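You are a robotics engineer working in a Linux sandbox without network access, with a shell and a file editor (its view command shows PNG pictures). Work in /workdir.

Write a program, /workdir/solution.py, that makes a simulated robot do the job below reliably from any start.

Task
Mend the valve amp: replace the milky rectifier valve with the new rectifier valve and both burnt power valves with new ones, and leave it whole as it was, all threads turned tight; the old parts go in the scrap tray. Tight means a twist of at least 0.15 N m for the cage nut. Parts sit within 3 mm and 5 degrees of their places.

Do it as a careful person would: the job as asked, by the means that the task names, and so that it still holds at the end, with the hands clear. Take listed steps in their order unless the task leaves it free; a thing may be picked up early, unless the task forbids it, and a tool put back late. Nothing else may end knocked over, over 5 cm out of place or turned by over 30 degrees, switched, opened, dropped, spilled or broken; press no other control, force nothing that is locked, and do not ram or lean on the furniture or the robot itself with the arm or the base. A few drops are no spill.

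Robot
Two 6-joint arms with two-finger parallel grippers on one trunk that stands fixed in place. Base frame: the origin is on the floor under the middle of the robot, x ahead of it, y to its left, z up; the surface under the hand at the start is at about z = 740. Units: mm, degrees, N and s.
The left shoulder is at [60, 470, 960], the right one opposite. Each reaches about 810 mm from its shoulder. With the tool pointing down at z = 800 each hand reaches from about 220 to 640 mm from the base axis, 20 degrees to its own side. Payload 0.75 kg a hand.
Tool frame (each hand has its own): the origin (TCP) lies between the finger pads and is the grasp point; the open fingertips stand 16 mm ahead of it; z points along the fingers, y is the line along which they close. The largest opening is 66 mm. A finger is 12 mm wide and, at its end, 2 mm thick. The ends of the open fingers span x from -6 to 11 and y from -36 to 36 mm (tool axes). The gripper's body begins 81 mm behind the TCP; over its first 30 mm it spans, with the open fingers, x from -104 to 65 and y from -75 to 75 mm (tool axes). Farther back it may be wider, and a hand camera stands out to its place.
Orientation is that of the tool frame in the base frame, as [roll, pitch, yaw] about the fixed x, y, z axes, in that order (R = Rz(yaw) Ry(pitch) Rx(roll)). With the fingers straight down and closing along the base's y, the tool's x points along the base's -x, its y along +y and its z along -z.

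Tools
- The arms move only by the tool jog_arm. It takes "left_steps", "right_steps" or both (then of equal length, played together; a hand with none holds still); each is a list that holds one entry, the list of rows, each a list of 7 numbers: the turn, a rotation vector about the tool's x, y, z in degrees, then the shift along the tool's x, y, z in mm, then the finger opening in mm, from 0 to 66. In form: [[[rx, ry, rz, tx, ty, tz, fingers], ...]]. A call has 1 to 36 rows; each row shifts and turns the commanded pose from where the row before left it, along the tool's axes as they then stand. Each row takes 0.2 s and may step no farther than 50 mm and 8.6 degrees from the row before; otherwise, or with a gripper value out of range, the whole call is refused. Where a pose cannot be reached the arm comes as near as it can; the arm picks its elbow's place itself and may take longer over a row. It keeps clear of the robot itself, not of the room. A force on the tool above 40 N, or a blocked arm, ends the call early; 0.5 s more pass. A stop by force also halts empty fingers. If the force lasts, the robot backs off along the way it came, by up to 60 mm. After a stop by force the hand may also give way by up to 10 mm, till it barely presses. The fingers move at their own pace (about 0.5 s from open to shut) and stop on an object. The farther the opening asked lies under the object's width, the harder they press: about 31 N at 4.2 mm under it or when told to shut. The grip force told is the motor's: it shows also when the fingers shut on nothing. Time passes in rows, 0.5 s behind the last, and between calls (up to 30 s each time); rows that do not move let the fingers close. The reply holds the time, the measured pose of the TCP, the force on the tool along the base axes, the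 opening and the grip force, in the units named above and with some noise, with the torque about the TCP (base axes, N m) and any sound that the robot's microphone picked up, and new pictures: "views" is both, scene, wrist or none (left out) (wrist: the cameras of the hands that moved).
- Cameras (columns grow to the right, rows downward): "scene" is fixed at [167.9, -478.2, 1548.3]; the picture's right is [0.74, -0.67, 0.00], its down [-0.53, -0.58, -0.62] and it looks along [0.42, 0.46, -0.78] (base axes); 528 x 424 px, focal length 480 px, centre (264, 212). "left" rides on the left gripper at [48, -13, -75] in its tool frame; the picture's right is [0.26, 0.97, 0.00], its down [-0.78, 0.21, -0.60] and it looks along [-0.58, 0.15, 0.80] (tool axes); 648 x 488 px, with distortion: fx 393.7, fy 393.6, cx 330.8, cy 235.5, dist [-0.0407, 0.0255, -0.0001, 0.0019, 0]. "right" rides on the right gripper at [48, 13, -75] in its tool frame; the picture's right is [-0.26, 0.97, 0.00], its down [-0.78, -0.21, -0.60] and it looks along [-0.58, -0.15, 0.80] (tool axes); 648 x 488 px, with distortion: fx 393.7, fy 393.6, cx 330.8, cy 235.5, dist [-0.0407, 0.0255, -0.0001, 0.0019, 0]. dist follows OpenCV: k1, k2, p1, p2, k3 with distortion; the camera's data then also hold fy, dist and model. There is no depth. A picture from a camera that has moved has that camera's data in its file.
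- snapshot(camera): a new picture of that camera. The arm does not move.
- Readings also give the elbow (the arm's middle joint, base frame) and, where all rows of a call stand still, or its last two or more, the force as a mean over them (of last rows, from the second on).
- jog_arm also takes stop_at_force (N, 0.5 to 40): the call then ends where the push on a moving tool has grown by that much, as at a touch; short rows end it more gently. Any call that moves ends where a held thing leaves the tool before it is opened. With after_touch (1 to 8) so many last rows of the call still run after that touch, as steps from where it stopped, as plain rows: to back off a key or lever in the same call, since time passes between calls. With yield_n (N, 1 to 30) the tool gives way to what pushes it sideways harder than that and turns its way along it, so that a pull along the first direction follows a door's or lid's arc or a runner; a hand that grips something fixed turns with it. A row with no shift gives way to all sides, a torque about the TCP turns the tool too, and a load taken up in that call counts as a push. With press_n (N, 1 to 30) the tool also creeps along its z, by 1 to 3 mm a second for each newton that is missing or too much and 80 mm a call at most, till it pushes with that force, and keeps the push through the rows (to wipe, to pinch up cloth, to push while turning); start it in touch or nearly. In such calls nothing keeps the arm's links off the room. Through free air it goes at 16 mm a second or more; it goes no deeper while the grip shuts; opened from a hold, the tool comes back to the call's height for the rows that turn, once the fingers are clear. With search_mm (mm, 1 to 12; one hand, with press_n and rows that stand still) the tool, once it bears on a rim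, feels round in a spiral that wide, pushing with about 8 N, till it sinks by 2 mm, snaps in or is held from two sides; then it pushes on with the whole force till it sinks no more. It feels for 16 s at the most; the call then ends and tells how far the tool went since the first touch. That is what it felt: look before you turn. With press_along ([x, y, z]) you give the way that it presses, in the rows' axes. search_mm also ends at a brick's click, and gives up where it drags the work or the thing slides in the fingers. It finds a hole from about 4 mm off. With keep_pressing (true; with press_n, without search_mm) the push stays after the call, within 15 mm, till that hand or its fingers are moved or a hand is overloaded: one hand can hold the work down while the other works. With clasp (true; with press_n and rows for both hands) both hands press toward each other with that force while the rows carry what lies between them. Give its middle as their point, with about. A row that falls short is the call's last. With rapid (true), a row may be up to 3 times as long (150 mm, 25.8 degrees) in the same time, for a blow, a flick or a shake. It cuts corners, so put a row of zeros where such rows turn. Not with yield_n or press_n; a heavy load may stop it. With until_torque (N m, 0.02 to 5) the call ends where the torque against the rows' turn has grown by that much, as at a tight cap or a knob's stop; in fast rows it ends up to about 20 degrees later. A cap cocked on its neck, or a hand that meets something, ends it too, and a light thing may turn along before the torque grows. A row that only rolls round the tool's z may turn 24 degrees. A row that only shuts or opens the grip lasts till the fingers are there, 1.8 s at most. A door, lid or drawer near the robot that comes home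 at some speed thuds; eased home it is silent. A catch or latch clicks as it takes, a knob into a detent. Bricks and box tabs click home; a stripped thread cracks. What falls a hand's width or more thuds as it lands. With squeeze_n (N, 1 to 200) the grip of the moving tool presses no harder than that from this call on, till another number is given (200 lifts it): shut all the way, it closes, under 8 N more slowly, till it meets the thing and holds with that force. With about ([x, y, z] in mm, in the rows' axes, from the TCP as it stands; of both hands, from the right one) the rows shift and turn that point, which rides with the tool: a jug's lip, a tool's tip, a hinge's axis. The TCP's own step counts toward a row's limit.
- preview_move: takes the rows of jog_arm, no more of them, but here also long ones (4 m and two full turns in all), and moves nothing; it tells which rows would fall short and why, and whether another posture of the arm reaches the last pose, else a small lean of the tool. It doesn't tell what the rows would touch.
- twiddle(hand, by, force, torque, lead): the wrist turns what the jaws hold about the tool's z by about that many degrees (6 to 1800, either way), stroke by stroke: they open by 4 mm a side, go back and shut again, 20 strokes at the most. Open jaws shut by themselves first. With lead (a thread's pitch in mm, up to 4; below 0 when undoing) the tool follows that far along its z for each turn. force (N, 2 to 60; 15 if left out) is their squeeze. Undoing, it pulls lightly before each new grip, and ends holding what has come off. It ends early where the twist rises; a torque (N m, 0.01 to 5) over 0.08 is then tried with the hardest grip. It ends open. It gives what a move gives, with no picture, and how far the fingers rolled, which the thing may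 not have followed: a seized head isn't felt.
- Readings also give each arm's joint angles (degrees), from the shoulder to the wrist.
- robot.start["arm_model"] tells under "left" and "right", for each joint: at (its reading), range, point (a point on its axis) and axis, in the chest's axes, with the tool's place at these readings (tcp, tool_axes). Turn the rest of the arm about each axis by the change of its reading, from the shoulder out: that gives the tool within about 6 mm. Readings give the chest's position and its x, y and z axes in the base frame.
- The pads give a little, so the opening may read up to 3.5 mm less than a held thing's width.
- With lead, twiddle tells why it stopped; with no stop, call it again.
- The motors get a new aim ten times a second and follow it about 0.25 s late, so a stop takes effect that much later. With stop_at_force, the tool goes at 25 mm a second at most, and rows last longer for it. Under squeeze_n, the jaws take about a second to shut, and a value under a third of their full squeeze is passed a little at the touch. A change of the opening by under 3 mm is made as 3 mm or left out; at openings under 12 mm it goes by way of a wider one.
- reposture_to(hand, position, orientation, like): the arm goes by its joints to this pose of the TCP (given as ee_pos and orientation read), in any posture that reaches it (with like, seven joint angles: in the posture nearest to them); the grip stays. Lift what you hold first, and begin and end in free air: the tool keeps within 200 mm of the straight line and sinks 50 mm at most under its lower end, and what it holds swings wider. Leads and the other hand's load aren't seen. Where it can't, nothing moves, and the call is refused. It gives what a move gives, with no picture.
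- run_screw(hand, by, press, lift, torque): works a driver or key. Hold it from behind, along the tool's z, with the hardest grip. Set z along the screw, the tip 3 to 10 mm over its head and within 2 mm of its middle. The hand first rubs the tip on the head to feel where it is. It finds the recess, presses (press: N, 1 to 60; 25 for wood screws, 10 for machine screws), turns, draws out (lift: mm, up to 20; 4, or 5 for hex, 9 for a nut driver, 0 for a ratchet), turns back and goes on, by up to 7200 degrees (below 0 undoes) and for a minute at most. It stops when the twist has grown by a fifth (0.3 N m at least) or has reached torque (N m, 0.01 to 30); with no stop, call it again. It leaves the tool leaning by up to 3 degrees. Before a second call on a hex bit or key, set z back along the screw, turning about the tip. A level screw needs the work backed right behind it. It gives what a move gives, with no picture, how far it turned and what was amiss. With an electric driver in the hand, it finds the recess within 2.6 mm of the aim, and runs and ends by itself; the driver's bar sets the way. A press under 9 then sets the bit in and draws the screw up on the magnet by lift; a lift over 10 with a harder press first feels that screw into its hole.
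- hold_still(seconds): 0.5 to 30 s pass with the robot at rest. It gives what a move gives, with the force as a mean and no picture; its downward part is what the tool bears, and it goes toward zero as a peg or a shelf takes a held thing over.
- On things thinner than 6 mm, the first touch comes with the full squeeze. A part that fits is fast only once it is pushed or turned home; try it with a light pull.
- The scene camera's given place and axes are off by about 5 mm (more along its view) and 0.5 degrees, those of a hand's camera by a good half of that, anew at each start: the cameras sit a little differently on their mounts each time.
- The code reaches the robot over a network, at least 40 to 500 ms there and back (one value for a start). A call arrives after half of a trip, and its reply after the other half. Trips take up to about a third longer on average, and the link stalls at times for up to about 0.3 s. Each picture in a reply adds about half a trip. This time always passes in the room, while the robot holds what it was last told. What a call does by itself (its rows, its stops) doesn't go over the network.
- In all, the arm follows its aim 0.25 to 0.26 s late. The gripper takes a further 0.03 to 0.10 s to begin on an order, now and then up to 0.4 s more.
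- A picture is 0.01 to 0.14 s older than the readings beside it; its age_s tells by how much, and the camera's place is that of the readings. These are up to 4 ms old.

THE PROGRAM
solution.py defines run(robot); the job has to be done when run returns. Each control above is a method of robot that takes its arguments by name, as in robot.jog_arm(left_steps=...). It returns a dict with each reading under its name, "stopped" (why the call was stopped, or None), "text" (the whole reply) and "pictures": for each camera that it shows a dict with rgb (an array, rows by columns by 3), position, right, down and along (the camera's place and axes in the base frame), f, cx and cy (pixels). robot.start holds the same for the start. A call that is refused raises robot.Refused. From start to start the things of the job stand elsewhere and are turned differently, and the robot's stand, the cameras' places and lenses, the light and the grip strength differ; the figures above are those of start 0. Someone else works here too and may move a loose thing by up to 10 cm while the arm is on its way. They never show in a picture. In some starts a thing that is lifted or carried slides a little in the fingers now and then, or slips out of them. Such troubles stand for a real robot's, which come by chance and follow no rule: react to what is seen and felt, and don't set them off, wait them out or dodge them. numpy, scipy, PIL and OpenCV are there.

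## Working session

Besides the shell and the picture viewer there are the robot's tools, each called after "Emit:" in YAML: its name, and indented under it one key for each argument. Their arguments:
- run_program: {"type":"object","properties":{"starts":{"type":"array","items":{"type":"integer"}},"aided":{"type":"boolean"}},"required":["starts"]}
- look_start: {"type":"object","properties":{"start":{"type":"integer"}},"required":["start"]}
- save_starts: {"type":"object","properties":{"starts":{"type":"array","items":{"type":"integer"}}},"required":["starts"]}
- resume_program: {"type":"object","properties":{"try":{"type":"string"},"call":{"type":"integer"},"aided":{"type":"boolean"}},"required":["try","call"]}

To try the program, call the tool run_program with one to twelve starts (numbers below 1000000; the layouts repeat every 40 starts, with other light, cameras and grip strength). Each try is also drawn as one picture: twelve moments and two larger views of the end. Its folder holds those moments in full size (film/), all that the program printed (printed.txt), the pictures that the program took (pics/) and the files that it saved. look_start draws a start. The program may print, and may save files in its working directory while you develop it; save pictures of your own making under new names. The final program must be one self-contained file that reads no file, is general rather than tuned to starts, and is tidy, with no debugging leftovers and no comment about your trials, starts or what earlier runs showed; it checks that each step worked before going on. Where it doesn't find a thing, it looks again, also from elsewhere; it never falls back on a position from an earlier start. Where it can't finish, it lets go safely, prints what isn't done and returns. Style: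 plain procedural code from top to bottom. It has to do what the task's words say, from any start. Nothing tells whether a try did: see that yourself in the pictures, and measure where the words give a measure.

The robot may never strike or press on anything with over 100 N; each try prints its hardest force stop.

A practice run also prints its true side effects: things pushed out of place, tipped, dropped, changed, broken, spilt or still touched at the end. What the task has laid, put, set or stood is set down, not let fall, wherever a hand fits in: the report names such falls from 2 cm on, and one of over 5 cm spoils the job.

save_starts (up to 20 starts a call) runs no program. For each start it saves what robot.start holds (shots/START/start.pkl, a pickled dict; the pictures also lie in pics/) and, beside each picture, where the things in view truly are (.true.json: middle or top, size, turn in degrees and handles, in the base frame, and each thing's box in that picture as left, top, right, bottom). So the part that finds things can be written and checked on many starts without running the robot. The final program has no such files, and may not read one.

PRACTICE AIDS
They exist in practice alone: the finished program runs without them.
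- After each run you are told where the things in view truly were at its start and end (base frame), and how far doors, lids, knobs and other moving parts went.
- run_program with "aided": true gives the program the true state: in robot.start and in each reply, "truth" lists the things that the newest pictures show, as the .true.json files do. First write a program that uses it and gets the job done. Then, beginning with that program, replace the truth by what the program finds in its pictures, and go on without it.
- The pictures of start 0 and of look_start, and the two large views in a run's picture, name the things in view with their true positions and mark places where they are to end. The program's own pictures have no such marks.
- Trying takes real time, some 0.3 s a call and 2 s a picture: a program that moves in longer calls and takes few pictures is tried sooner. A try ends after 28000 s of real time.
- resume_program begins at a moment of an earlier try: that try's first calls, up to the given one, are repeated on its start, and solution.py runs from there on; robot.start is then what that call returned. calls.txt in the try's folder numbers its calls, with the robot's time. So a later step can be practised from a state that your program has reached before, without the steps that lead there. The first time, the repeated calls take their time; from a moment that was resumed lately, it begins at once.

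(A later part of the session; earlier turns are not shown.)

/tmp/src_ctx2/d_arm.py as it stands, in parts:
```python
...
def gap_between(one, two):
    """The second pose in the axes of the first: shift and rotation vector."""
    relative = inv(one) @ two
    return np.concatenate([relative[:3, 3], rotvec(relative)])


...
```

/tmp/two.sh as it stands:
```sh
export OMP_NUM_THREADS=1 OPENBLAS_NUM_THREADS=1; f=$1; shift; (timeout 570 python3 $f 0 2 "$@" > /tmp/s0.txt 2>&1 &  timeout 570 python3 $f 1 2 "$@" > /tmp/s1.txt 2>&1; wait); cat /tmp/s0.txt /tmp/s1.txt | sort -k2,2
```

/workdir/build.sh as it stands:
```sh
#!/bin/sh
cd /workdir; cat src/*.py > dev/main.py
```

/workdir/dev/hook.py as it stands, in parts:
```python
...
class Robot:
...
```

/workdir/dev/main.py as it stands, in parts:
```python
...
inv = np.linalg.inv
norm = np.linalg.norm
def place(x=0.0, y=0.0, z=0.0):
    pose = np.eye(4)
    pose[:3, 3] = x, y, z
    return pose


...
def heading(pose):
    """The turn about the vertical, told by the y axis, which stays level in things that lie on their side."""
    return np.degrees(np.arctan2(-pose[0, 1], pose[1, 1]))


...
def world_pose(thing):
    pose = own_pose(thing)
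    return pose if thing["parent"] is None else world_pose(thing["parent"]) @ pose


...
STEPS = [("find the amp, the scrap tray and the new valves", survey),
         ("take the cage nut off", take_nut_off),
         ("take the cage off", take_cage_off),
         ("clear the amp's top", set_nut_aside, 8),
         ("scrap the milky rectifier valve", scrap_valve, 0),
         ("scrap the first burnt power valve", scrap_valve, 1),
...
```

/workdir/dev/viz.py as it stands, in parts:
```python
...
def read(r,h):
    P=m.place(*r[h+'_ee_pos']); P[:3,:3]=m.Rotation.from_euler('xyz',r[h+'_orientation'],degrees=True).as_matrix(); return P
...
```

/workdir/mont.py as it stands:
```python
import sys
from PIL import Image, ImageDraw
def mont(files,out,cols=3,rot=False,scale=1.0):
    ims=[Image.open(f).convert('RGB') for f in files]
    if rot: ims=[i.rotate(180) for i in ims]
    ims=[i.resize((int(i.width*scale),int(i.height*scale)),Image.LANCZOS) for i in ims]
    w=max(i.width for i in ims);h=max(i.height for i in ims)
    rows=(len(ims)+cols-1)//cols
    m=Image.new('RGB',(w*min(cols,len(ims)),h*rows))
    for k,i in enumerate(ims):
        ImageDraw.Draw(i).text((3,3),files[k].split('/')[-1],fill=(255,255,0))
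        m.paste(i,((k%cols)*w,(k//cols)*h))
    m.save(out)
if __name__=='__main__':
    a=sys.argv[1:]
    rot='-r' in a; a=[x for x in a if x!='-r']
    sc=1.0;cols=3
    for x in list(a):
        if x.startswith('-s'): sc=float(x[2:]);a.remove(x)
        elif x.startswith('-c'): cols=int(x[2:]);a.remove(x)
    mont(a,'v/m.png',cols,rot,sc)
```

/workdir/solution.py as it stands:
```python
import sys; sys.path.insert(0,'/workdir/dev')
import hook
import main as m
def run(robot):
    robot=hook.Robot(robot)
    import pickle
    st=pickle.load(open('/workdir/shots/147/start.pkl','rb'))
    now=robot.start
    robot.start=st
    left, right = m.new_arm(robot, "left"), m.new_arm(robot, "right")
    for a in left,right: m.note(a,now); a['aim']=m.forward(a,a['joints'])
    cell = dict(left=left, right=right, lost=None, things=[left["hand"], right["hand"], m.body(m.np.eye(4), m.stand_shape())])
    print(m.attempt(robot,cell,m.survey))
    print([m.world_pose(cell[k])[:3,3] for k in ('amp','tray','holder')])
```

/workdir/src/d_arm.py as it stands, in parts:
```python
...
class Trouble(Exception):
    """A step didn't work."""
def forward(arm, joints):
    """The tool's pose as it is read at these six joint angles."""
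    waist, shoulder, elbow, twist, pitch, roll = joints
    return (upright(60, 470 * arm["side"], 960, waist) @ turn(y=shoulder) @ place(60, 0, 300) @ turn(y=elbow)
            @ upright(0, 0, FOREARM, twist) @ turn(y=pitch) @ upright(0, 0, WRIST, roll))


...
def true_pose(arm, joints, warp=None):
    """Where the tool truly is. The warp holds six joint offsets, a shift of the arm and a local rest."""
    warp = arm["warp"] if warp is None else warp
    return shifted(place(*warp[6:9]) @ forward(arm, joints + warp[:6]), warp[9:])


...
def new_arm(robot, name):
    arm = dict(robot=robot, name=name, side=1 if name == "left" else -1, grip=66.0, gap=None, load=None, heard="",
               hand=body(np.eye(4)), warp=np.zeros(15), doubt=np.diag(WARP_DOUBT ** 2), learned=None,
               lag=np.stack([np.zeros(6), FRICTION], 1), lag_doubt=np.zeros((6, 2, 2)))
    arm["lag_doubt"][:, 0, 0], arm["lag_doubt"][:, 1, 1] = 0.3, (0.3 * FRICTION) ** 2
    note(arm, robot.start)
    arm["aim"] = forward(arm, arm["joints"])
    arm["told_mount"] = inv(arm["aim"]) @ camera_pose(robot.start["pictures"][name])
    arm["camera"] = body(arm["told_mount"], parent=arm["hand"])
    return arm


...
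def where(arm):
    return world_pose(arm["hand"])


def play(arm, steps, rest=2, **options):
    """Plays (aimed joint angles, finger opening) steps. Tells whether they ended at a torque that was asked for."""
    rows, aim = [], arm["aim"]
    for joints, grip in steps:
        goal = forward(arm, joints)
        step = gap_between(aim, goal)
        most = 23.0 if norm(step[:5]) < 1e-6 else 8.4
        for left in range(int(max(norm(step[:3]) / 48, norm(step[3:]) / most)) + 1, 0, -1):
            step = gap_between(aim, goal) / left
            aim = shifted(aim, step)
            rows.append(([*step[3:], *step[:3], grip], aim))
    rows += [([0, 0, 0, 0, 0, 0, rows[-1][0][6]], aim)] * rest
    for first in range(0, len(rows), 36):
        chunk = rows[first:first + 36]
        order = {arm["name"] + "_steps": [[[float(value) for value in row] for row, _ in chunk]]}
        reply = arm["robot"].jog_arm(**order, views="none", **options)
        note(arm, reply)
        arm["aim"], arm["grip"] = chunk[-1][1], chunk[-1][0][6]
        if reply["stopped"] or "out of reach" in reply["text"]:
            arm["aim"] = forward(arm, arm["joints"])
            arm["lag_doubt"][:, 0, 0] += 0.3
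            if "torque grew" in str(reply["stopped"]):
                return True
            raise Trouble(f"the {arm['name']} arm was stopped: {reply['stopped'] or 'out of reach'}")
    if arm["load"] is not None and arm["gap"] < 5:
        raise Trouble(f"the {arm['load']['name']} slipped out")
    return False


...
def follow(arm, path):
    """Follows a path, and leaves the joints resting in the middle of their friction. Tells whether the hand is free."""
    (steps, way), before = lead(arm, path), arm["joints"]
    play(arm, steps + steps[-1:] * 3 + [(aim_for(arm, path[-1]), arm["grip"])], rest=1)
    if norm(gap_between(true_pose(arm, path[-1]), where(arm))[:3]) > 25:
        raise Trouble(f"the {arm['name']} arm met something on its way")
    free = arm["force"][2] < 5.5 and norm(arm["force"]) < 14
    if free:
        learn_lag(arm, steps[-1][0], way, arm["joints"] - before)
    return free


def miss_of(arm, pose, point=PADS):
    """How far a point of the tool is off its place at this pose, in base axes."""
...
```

```bash
cd /workdir && cat runs/058_start147/trace.txt | cut -c1-260; python3 mont.py -c3 $(ls runs/058_start147/film/*.png | tail -3)
```

```text
[1 50s] travel<park l 27  [ 301.    -5.9 1007.9] F [-5.1 19.9 -2.3] Tz 0.77 gap 65.7  {'left hand out of reach, approached as far as the arm can': 'row 1 (row 1: the arm would meet the other arm; short by 12.0 mm and 2.0 degrees)'}
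[1 50s] Trouble: the left arm was stopped: out of reach.
[1 50s] checkpoint t1
[2 50s] RECOVER
[3 52s] hold_still r 0 {'seconds': 0.5} [ 370.7 -160.6 1067.8] F [  7.7 -27.4   3.8] Tz -0.01 gap 65.1  
[4 54s] draw_in<recover l 3  [ 292.2    7.1 1004.6] F [-2.9 10.3  3. ] Tz 0.73 gap 65.7  
[5 55s] hold_still r 0 {'seconds': 0.5} [ 361.5 -149.9 1064. ] F [  6.7 -20.6   0.5] Tz -0.28 gap 62.8  
[6 61s] travel<park l 24  [ 337.7  291.5 1016.2] F [-0.2  0.7 -0.8] Tz 0.01 gap 65.7  
[7 64s] travel<find_amp r 11  [ 272.4  -39.2 1054.7] F [ 0.4  0.6 -0.7] Tz -0.01 gap 66.0  
[7 64s] Trouble: the right arm met something on its way.
[7 64s] checkpoint t7
[8 64s] RECOVER
[9 66s] hold_still r 0 {'seconds': 0.5} [ 272.5  -39.2 1055. ] F [ 0.1  0.4 -0.2] Tz 0.02 gap 66.0  
[10 67s] hold_still r 0 {'seconds': 0.5} [ 272.5  -39.2 1055.1] F [ 0.   0.  -0.2] Tz 0.0 gap 66.0  
[11 70s] travel<find_amp r 11  [ 273.3  -38.4 1054.6] F [2.3 3.9 1.5] Tz 0.04 gap 66.0  
[11 70s] Trouble: the right arm met something on its way.
[11 70s] checkpoint t11
[12 70s] RECOVER
[13 72s] hold_still r 0 {'seconds': 0.5} [ 273.2  -38.6 1054.5] F [1.7 3.6 1.6] Tz 0.03 gap 66.0  
[14 74s] hold_still r 0 {'seconds': 0.5} [ 273.   -38.6 1054.5] F [1.8 3.  1.2] Tz 0.02 gap 66.0  
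[15 77s] travel<find_amp r 11  [ 271.8  -38.8 1057.6] F [0.2 0.7 0.2] Tz -0.02 gap 66.0  
[15 77s] Trouble: the right arm met something on its way.
[15 77s] checkpoint t15
[16 77s] RECOVER
[17 79s] hold_still r 0 {'seconds': 0.5} [ 271.8  -38.9 1057.6] F [ 0.2  0.4 -0.1] Tz 0.0 gap 66.0  
[18 80s] hold_still r 0 {'seconds': 0.5} [ 271.8  -38.9 1057.7] F [0.  0.5 0. ] Tz 0.02 gap 66.0  
[19 83s] travel<find_amp r 11  [ 272.2  -40.1 1058.5] F [0.3 0.8 0.7] Tz 0.03 gap 66.0  
[19 83s] Trouble: the right arm met something on its way.
[19 83s] checkpoint t19
[20 83s] RECOVER
[21 85s] hold_still r 0 {'seconds': 0.5} [ 272.1  -40.  1058.5] F [0.4 1.1 0.4] Tz -0.02 gap 66.0  
[22 87s] hold_still r 0 {'seconds': 0.5} [ 272.1  -40.  1058.6] F [0.8 0.8 0.4] Tz 0.01 gap 66.0  
[23 90s] travel<find_amp r 11  [ 272.2  -38.8 1057.6] F [-0.5  0.9 -0.4] Tz 0.0 gap 66.0  
[23 90s] Trouble: the right arm met something on its way.
[23 90s] checkpoint t23
[24 90s] RECOVER
[25 92s] hold_still r 0 {'seconds': 0.5} [ 272.2  -38.9 1057.7] F [0.2 0.3 0. ] Tz -0.02 gap 66.0  
[26 93s] hold_still r 0 {'seconds': 0.5} [ 272.2  -39.  1057.7] F [0.  0.7 0. ] Tz 0.04 gap 66.0  
[27 96s] travel<find_amp r 11  [ 272.6  -38.8 1057.4] F [0.6 0.2 0.5] Tz 0.01 gap 66.0  
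[27 96s] Trouble: the right arm met something on its way.
```

```bash
cd /workdir && python3 - <<'EOF'
s=open('src/d_arm.py').read()
old='''    if norm(gap_between(true_pose(arm, path[-1]), where(arm))[:3]) > 25:
        raise Trouble(f"the {arm['name']} arm met something on its way")
    free = arm["force"][2] < 5.5 and norm(arm["force"]) < 14
    if free:
'''
new='''    free = arm["force"][2] < 5.5 and norm(arm["force"]) < 14
    if norm(gap_between(true_pose(arm, path[-1]), where(arm))[:3]) > 25:
        if free:
            aim_anew(arm)
        raise Trouble(f"the {arm['name']} arm didn't get to its place")
    if free:
'''
assert old in s
s=s.replace(old,new)
old='''            arm["aim"] = forward(arm, arm["joints"])
            arm["lag_doubt"][:, 0, 0] += 0.3
'''
assert old in s
s=s.replace(old,'''            aim_anew(arm)
''')
s=s.replace('''def play(arm, steps''','''def aim_anew(arm):
    """Takes the arm to be aimed at where it is, when its aim isn't known any more."""
    arm["aim"] = forward(arm, arm["joints"])
    arm["lag_doubt"][:, 0, 0] += 0.3


def play(arm, steps''')
open('src/d_arm.py','w').write(s)
EOF
./build.sh
```

```text
(no output)
```

Emit:
resume_program:
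  try: "054_start147"
  call: 20

```text
start 147: the program ran to its end; ended at 158 s after 40 calls; force stops 0; side effects: none; picture: runs/059_start147/film.png
truly, at the start (base frame, mm): valve cage middle [501.0, -50.0, 854.0], turned -90.0 degrees; new rectifier valve middle [494.0, -262.0, 789.0], turned -71.0 degrees; new power valve middle [434.0, -283.0, 785.0], turned -71.0 degrees; new power valve middle [373.0, -303.0, 785.0], turned -71.0 degrees; cage nut middle [501.0, -174.0, 806.0], turned -90.0 degrees; milky rectifier valve middle [501.0, 7.0, 841.0], turned -90.0 degrees; burnt power valve middle [501.0, -50.0, 837.0], turned -90.0 degrees; burnt power valve middle [501.0, -107.0, 837.0], turned -90.0 degrees; scrap tray top [537.0, 230.0, 744.0], turned -90.0 degrees; valve holder middle [434.0, -283.0, 748.0], turned -71.0 degrees; tailpiece spacer middle [472.0, -385.0, 746.0], turned -90.0 degrees; valve amplifier middle [540.0, -50.0, 800.0], turned -90.0 degrees; thumb nut middle [527.0, -385.0, 748.0], turned -90.0 degrees; thumbwheel middle [472.0, -440.0, 746.0], turned -90.0 degrees; tone knob middle [582.0, -385.0, 750.0], turned -90.0 degrees; thumb nut middle [527.0, -440.0, 748.0], turned -90.0 degrees
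truly, at the end (base frame, mm): valve cage middle [501.0, -50.0, 854.0], turned -90.0 degrees; new rectifier valve middle [494.0, -262.0, 789.0], turned -71.0 degrees; new power valve middle [434.0, -283.0, 785.0], turned -71.0 degrees; new power valve middle [373.0, -303.0, 785.0], turned -71.0 degrees; cage nut middle [501.0, -174.0, 806.0], turned -90.0 degrees; milky rectifier valve middle [501.0, 7.0, 841.0], turned -90.0 degrees; burnt power valve middle [501.0, -50.0, 837.0], turned -90.0 degrees; burnt power valve middle [501.0, -107.0, 837.0], turned -90.0 degrees; scrap tray top [537.0, 230.0, 744.0], turned -90.0 degrees; valve holder middle [434.0, -283.0, 748.0], turned -71.0 degrees; tailpiece spacer middle [472.0, -385.0, 746.0], turned -90.0 degrees; thumbwheel middle [472.0, -440.0, 746.0], turned -90.0 degrees; thumb nut middle [527.0, -385.0, 748.0], turned -90.0 degrees; thumbwheel middle [472.0, -495.0, 746.0], turned -90.0 degrees; thumb nut middle [527.0, -440.0, 748.0], turned -90.0 degrees; tailpiece spacer middle [527.0, -495.0, 746.0], turned -90.0 degrees
[1] Trouble: the left arm was stopped: out of reach.
[7] Trouble: the right arm didn't get to its place.
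True
[array([508.2, -21.5, 740. ]), array([524.9, 260.2, 740. ]), array([ 458.3, -259.1,  740. ])]
```

```bash
cd /workdir && sed -n 120,160p dev/hook.py; cat > dev/sol_survey2.py <<'EOF'
import sys; sys.path.insert(0,'/workdir/dev')
import hook
import main as m
def run(robot):
    k=int(abs(robot.start['right_ee_pos'][0]*10+robot.start['left_ee_pos'][1]*10))
    left={'left':1+k%4,'right':1+(k//4)%3}
    print('rejects',left)
    robot=hook.Robot(robot)
    _cal=m.calibrate_camera
    def cal(arm):
        left[arm['name']]-=1
        return left[arm['name']]<0 and _cal(arm)
    m.calibrate_camera=cal
    m.STEPS[:]=m.STEPS[:1]
    _w=m.withdraw
    def withdraw(cell,arm):
        if arm['name']=='left' and 'amp' in cell:
            print('amp',cell['amp']['pose'][:2,3],round(m.heading(cell['amp']['pose']),1),[ (m.place(501,-50,740)@m.inv(cell['amp']['pose'])@m.world_pose(cell[k]))[:2,3] for k in ('tray','holder')])
        _w(cell,arm)
    m.withdraw=withdraw
    m.run(robot)
EOF
cp dev/sol_survey2.py solution.py
```

```text
    t=time.time(); _hunt(views,thing,*a,**k)
    tr('HUNT',thing.get('name'),told(thing),f"{thing['match']:.2f}/{thing['seen']} {len(views)} views {time.time()-t:.0f}s")
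    if 'name' in thing:
        for i,v in enumerate(views): cv2.imwrite(f"hunt_{S['calls']:03d}_{i}.jpg",viz.draw(v,text=f"{S['calls']} hunt"),[1,92])
m.hunt=hunt
_settle=m.settle
def settle(cell,thing):
    b=told(thing); _settle(cell,thing); tr('SETTLE',name_of(cell,thing),b,'->',told(thing),'seated'*(thing['parent'] is not None))
    if thing['name'][:5] not in('scrap','valve'): truth({'nut':'cage nut','cage':'valve cage','new valve':'new','old valve':'burnt' if thing.get('kind') is m.POWER else 'milky'}[thing['name']])
m.settle=settle
_ap=m.approach
def approach(cell,arm,t,g):
    tr('APPROACH',arm['name'],name_of(cell,t),f"grip {m.heading(g):.0f}/{180-m.lean(g):.0f}",told(t)); return _ap(cell,arm,t,g)
m.approach=approach

_twirl=m.twirl
def twirl(arm,nut,*a):
    r=_twirl(arm,nut,*a); tr('TWIRL',a,r,f"z {nut['pose'][2,3]-57:.1f}"); return r
m.twirl=twirl

_attempt=m.attempt
def attempt(robot,cell,step,*a):
    ok=_attempt(robot,cell,step,*a)
    for k,s in enumerate(m.STEPS):
        if s[1] is step and tuple(s[2:])==a and ok: checkpoint(cell,f's{k}')
    return ok
m.attempt=attempt
_recover=m.recover
def recover(cell):
    S['trouble']=S.get('trouble',0)+1
    checkpoint(cell,f"t{S['calls']}")
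    r=S['robot'].snapshot(camera='scene'); tr('RECOVER'); truth('valve','cage','tray')
    return _recover(cell)
m.recover=recover
m.print=say

# ---- injected drops: S['drop']=mm of carrying after which the fingers let the load fall
_play2=m.play
def play2(arm,steps,*a,**k):
    if S.get('drop') is not None and arm['load'] is not None:
        p=m.forward(arm,m.backward(arm,arm['aim']))[:3,3]
```

Emit:
run_program:
  starts: [21,27,103,107,120,147]

```text
start 21: the program ran to its end; ended at 113 s after 35 calls; force stops 0; side effects: none; picture: runs/060_start21/film.png
truly, at the start (base frame, mm): valve cage middle [501.0, -50.0, 854.0], turned -90.0 degrees; new rectifier valve middle [609.0, -313.0, 789.0], turned -96.0 degrees; new power valve middle [545.0, -307.0, 785.0], turned -96.0 degrees; new power valve middle [481.0, -301.0, 785.0], turned -96.0 degrees; cage nut middle [501.0, -174.0, 806.0], turned -90.0 degrees; milky rectifier valve middle [501.0, 7.0, 841.0], turned -90.0 degrees; burnt power valve middle [501.0, -50.0, 837.0], turned -90.0 degrees; burnt power valve middle [501.0, -107.0, 837.0], turned -90.0 degrees; scrap tray top [537.0, 230.0, 744.0], turned -90.0 degrees; power plug middle [310.0, 630.0, 746.0], turned -60.0 degrees; power lead middle [409.0, 610.0, 743.0]; power lead middle [409.0, 535.0, 743.0]; pedalboard middle [455.0, 930.0, 782.0], turned -90.0 degrees
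truly, at the end (base frame, mm): valve cage middle [501.0, -50.0, 854.0], turned -90.0 degrees; new rectifier valve middle [609.0, -313.0, 789.0], turned -96.0 degrees; new power valve middle [545.0, -307.0, 785.0], turned -96.0 degrees; new power valve middle [481.0, -301.0, 785.0], turned -96.0 degrees; cage nut middle [501.0, -174.0, 806.0], turned -90.0 degrees; milky rectifier valve middle [501.0, 7.0, 841.0], turned -90.0 degrees; burnt power valve middle [501.0, -50.0, 837.0], turned -90.0 degrees; burnt power valve middle [501.0, -107.0, 837.0], turned -90.0 degrees; scrap tray top [537.0, 230.0, 744.0], turned -90.0 degrees; tailpiece spacer middle [472.0, -385.0, 746.0], turned -90.0 degrees; thumbwheel middle [472.0, -440.0, 746.0], turned -90.0 degrees; scrap tray middle [537.0, 230.0, 755.0], turned -90.0 degrees; thumb nut middle [527.0, -385.0, 748.0], turned -90.0 degrees; valve holder middle [545.0, -307.0, 748.0], turned -96.0 degrees; thumbwheel middle [472.0, -495.0, 746.0], turned -90.0 degrees; thumb nut middle [527.0, -440.0, 748.0], turned -90.0 degrees
rejects {'left': 2, 'right': 1}
[34] The amp is mended.
amp [498.2 -46.3] -0.2 [array([539.1, 231.8]), array([ 544.9, -307.2])]

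start 27: the program ran to its end; ended at 118 s after 37 calls; force stops 0; side effects: none; picture: runs/060_start27/film.png
truly, at the start (base frame, mm): valve cage middle [501.0, -50.0, 854.0], turned -90.0 degrees; new rectifier valve middle [494.0, -262.0, 789.0], turned -71.0 degrees; new power valve middle [434.0, -283.0, 785.0], turned -71.0 degrees; new power valve middle [373.0, -304.0, 785.0], turned -71.0 degrees; cage nut middle [501.0, -174.0, 806.0], turned -90.0 degrees; milky rectifier valve middle [501.0, 7.0, 841.0], turned -90.0 degrees; burnt power valve middle [501.0, -50.0, 837.0], turned -90.0 degrees; burnt power valve middle [501.0, -107.0, 837.0], turned -90.0 degrees; scrap tray top [537.0, 230.0, 744.0], turned -90.0 degrees; power plug middle [310.0, 630.0, 746.0], turned -60.0 degrees; power lead middle [409.0, 610.0, 743.0]; power plug middle [310.0, 590.0, 746.0], turned 80.0 degrees; valve holder middle [434.0, -283.0, 748.0], turned -71.0 degrees; power plug middle [310.0, 555.0, 746.0], turned -60.0 degrees; power lead middle [409.0, 535.0, 743.0]; power plug middle [310.0, 515.0, 746.0], turned 80.0 degrees
truly, at the end (base frame, mm): valve cage middle [501.0, -50.0, 854.0], turned -90.0 degrees; new rectifier valve middle [494.0, -262.0, 789.0], turned -71.0 degrees; new power valve middle [434.0, -283.0, 785.0], turned -71.0 degrees; new power valve middle [373.0, -304.0, 785.0], turned -71.0 degrees; cage nut middle [501.0, -174.0, 806.0], turned -90.0 degrees; milky rectifier valve middle [501.0, 7.0, 841.0], turned -90.0 degrees; burnt power valve middle [501.0, -50.0, 837.0], turned -90.0 degrees; burnt power valve middle [501.0, -107.0, 837.0], turned -90.0 degrees; scrap tray top [537.0, 230.0, 744.0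], turned -90.0 degrees; valve holder middle [434.0, -283.0, 748.0], turned -71.0 degrees; tailpiece spacer middle [472.0, -385.0, 746.0], turned -90.0 degrees; scrap tray middle [537.0, 230.0, 755.0], turned -90.0 degrees; thumbwheel middle [472.0, -440.0, 746.0], turned -90.0 degrees; power plug middle [310.0, 515.0, 746.0], turned 80.0 degrees; thumb nut middle [527.0, -385.0, 748.0], turned -90.0 degrees; thumbwheel middle [472.0, -495.0, 746.0], turned -90.0 degrees
rejects {'left': 3, 'right': 2}
[36] The amp is mended.
amp [515.5 -23.7] 4.6 [array([540.2, 231.7]), array([ 433., -283.])]

start 103: the program ran to its end; ended at 123 s after 38 calls; force stops 0; side effects: none; picture: runs/060_start103/film.png
truly, at the start (base frame, mm): valve cage middle [501.0, -50.0, 854.0], turned -90.0 degrees; new rectifier valve middle [524.0, -316.0, 789.0], turned -88.0 degrees; new power valve middle [460.0, -318.0, 785.0], turned -88.0 degrees; new power valve middle [396.0, -320.0, 785.0], turned -88.0 degrees; cage nut middle [501.0, -174.0, 806.0], turned -90.0 degrees; milky rectifier valve middle [501.0, 7.0, 841.0], turned -90.0 degrees; burnt power valve middle [501.0, -50.0, 837.0], turned -90.0 degrees; burnt power valve middle [501.0, -107.0, 837.0], turned -90.0 degrees; scrap tray top [537.0, 230.0, 744.0], turned -90.0 degrees; valve holder middle [460.0, -318.0, 748.0], turned -88.0 degrees; tailpiece spacer middle [472.0, -385.0, 746.0], turned -90.0 degrees; thumb nut middle [527.0, -385.0, 748.0], turned -90.0 degrees; thumbwheel middle [472.0, -440.0, 746.0], turned -90.0 degrees; thumb nut middle [527.0, -440.0, 748.0], turned -90.0 degrees; tone knob middle [582.0, -385.0, 750.0], turned -90.0 degrees; thumbwheel middle [472.0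, -495.0, 746.0], turned -90.0 degrees
truly, at the end (base frame, mm): valve cage middle [501.0, -50.0, 854.0], turned -90.0 degrees; new rectifier valve middle [524.0, -316.0, 789.0], turned -88.0 degrees; new power valve middle [460.0, -318.0, 785.0], turned -88.0 degrees; new power valve middle [396.0, -320.0, 785.0], turned -88.0 degrees; cage nut middle [501.0, -174.0, 806.0], turned -90.0 degrees; milky rectifier valve middle [501.0, 7.0, 841.0], turned -90.0 degrees; burnt power valve middle [501.0, -50.0, 837.0], turned -90.0 degrees; burnt power valve middle [501.0, -107.0, 837.0], turned -90.0 degrees; scrap tray top [537.0, 230.0, 744.0], turned -90.0 degrees; valve holder middle [460.0, -318.0, 748.0], turned -88.0 degrees; tailpiece spacer middle [472.0, -385.0, 746.0], turned -90.0 degrees; thumbwheel middle [472.0, -440.0, 746.0], turned -90.0 degrees; thumb nut middle [527.0, -385.0, 748.0], turned -90.0 degrees; scrap tray middle [537.0, 230.0, 755.0], turned -90.0 degrees; thumb nut middle [527.0, -440.0, 748.0], turned -90.0 degrees; thumbwheel middle [472.0, -495.0, 746.0], turned -90.0 degrees
rejects {'left': 3, 'right': 3}
[37] The amp is mended.
amp [496.  -49.6] -0.9 [array([538.9, 231.8]), array([ 459.6, -318.3])]

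start 107: the program ran to its end; ended at 125 s after 37 calls; force stops 0; side effects: none; picture: runs/060_start107/film.png
truly, at the start (base frame, mm): valve cage middle [501.0, -50.0, 854.0], turned -90.0 degrees; new rectifier valve middle [494.0, -262.0, 789.0], turned -71.0 degrees; new power valve middle [434.0, -283.0, 785.0], turned -71.0 degrees; new power valve middle [373.0, -304.0, 785.0], turned -71.0 degrees; cage nut middle [501.0, -174.0, 806.0], turned -90.0 degrees; milky rectifier valve middle [501.0, 7.0, 841.0], turned -90.0 degrees; burnt power valve middle [501.0, -50.0, 837.0], turned -90.0 degrees; burnt power valve middle [501.0, -107.0, 837.0], turned -90.0 degrees; scrap tray top [537.0, 230.0, 744.0], turned -90.0 degrees; valve holder middle [434.0, -283.0, 748.0], turned -71.0 degrees; tailpiece spacer middle [472.0, -385.0, 746.0], turned -90.0 degrees; valve amplifier middle [540.0, -50.0, 800.0], turned -90.0 degrees; thumb nut middle [527.0, -385.0, 748.0], turned -90.0 degrees; thumbwheel middle [472.0, -440.0, 746.0], turned -90.0 degrees; tone knob middle [582.0, -385.0, 750.0], turned -90.0 degrees; thumb nut middle [527.0, -440.0, 748.0], turned -90.0 degrees
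truly, at the end (base frame, mm): valve cage middle [501.0, -50.0, 854.0], turned -90.0 degrees; new rectifier valve middle [494.0, -262.0, 789.0], turned -71.0 degrees; new power valve middle [434.0, -283.0, 785.0], turned -71.0 degrees; new power valve middle [373.0, -304.0, 785.0], turned -71.0 degrees; cage nut middle [501.0, -174.0, 806.0], turned -90.0 degrees; milky rectifier valve middle [501.0, 7.0, 841.0], turned -90.0 degrees; burnt power valve middle [501.0, -50.0, 837.0], turned -90.0 degrees; burnt power valve middle [501.0, -107.0, 837.0], turned -90.0 degrees; scrap tray top [537.0, 230.0, 744.0], turned -90.0 degrees; valve holder middle [434.0, -283.0, 748.0], turned -71.0 degrees; tailpiece spacer middle [472.0, -385.0, 746.0], turned -90.0 degrees; scrap tray middle [537.0, 230.0, 755.0], turned -90.0 degrees; thumbwheel middle [472.0, -440.0, 746.0], turned -90.0 degrees; power plug middle [310.0, 515.0, 746.0], turned 80.0 degrees; thumb nut middle [527.0, -385.0, 748.0], turned -90.0 degrees; thumbwheel middle [472.0, -495.0, 746.0], turned -90.0 degrees
rejects {'left': 3, 'right': 2}
[36] The amp is mended.
amp [515.6 -23.9] 4.4 [array([540.3, 231.6]), array([ 432.8, -283.1])]

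start 120: the program ran to its end; ended at 115 s after 37 calls; force stops 0; side effects: none; picture: runs/060_start120/film.png
truly, at the start (base frame, mm): valve cage middle [501.0, -50.0, 854.0], turned -90.0 degrees; new rectifier valve middle [547.0, -287.0, 789.0], turned -77.0 degrees; new power valve middle [484.0, -302.0, 785.0], turned -77.0 degrees; new power valve middle [422.0, -316.0, 785.0], turned -77.0 degrees; cage nut middle [501.0, -174.0, 806.0], turned -90.0 degrees; milky rectifier valve middle [501.0, 7.0, 841.0], turned -90.0 degrees; burnt power valve middle [501.0, -50.0, 837.0], turned -90.0 degrees; burnt power valve middle [501.0, -107.0, 837.0], turned -90.0 degrees; scrap tray top [537.0, 230.0, 744.0], turned -90.0 degrees; valve holder middle [484.0, -302.0, 748.0], turned -77.0 degrees; valve amplifier middle [540.0, -50.0, 800.0], turned -90.0 degrees; tailpiece spacer middle [472.0, -385.0, 746.0], turned -90.0 degrees; scrap tray middle [537.0, 230.0, 755.0], turned -90.0 degrees; thumb nut middle [527.0, -385.0, 748.0], turned -90.0 degrees; thumbwheel middle [472.0, -440.0, 746.0], turned -90.0 degrees
truly, at the end (base frame, mm): valve cage middle [501.0, -50.0, 854.0], turned -90.0 degrees; new rectifier valve middle [547.0, -287.0, 789.0], turned -77.0 degrees; new power valve middle [484.0, -302.0, 785.0], turned -77.0 degrees; new power valve middle [422.0, -316.0, 785.0], turned -77.0 degrees; cage nut middle [501.0, -174.0, 806.0], turned -90.0 degrees; milky rectifier valve middle [501.0, 7.0, 841.0], turned -90.0 degrees; burnt power valve middle [501.0, -50.0, 837.0], turned -90.0 degrees; burnt power valve middle [501.0, -107.0, 837.0], turned -90.0 degrees; scrap tray top [537.0, 230.0, 744.0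], turned -90.0 degrees; valve holder middle [484.0, -302.0, 748.0], turned -77.0 degrees; tailpiece spacer middle [472.0, -385.0, 746.0], turned -90.0 degrees; power plug middle [310.0, 515.0, 746.0], turned 80.0 degrees; thumbwheel middle [472.0, -440.0, 746.0], turned -90.0 degrees; thumb nut middle [527.0, -385.0, 748.0], turned -90.0 degrees; scrap tray middle [537.0, 230.0, 755.0], turned -90.0 degrees; power plug middle [310.0, 555.0, 746.0], turned -60.0 degrees
rejects {'left': 2, 'right': 3}
[36] The amp is mended.
amp [499.2 -60.4] -1.0 [array([539.3, 231.4]), array([ 484., -302.])]

start 147: the program ran to its end; ended at 135 s after 38 calls; force stops 0; side effects: none; picture: runs/060_start147/film.png
truly, at the start (base frame, mm): valve cage middle [501.0, -50.0, 854.0], turned -90.0 degrees; new rectifier valve middle [494.0, -262.0, 789.0], turned -71.0 degrees; new power valve middle [434.0, -283.0, 785.0], turned -71.0 degrees; new power valve middle [373.0, -303.0, 785.0], turned -71.0 degrees; cage nut middle [501.0, -174.0, 806.0], turned -90.0 degrees; milky rectifier valve middle [501.0, 7.0, 841.0], turned -90.0 degrees; burnt power valve middle [501.0, -50.0, 837.0], turned -90.0 degrees; burnt power valve middle [501.0, -107.0, 837.0], turned -90.0 degrees; scrap tray top [537.0, 230.0, 744.0], turned -90.0 degrees; valve holder middle [434.0, -283.0, 748.0], turned -71.0 degrees; tailpiece spacer middle [472.0, -385.0, 746.0], turned -90.0 degrees; valve amplifier middle [540.0, -50.0, 800.0], turned -90.0 degrees; thumb nut middle [527.0, -385.0, 748.0], turned -90.0 degrees; thumbwheel middle [472.0, -440.0, 746.0], turned -90.0 degrees; tone knob middle [582.0, -385.0, 750.0], turned -90.0 degrees; thumb nut middle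 [527.0, -440.0, 748.0], turned -90.0 degrees
truly, at the end (base frame, mm): valve cage middle [501.0, -50.0, 854.0], turned -90.0 degrees; new rectifier valve middle [494.0, -262.0, 789.0], turned -71.0 degrees; new power valve middle [434.0, -283.0, 785.0], turned -71.0 degrees; new power valve middle [373.0, -303.0, 785.0], turned -71.0 degrees; cage nut middle [501.0, -174.0, 806.0], turned -90.0 degrees; milky rectifier valve middle [501.0, 7.0, 841.0], turned -90.0 degrees; burnt power valve middle [501.0, -50.0, 837.0], turned -90.0 degrees; burnt power valve middle [501.0, -107.0, 837.0], turned -90.0 degrees; scrap tray top [537.0, 230.0, 744.0], turned -90.0 degrees; valve holder middle [434.0, -283.0, 748.0], turned -71.0 degrees; tailpiece spacer middle [472.0, -385.0, 746.0], turned -90.0 degrees; scrap tray middle [537.0, 230.0, 755.0], turned -90.0 degrees; thumbwheel middle [472.0, -440.0, 746.0], turned -90.0 degrees; thumb nut middle [527.0, -385.0, 748.0], turned -90.0 degrees; thumbwheel middle [472.0, -495.0, 746.0], turned -90.0 degrees; thumb nut middle [527.0, -440.0, 748.0], turned -90.0 degrees
rejects {'left': 1, 'right': 3}
[37] The amp is mended.
amp [510.  -20.5] 4.9 [array([538.7, 229.9]), array([ 433. , -283.2])]
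```

```bash
cd /workdir && sh /tmp/two.sh dev/dry.py | cut -c1-60 | awk '{print $1,$(NF>5?5:NF)}' | tr '\n' ';'; grep -c None /tmp/s0.txt /tmp/s1.txt; cp dev/main.py solution.py; cp solution.py bak/solution_061.py; rm -rf bak/src_ctx13; cp -r src bak/src_ctx13; awk 'length>130' solution.py | wc -l
```

```text
0 13;1 -2;10 21;11 -10;12 -15;13 3;14 4;15 8;16 -7;17 -17;18 15;19 1;2 5;20 -5;21 -6;22 -3;23 2;24 15;25 14;26 -2;27 19;28 -22;29 15;3 11;30 -6;31 3;32 12;33 4;34 8;35 19;36 12;37 12;38 -10;39 -1;4 2;5 8;6 5;7 -2;8 -6;9 -10;/tmp/s0.txt:20
/tmp/s1.txt:20
0
```

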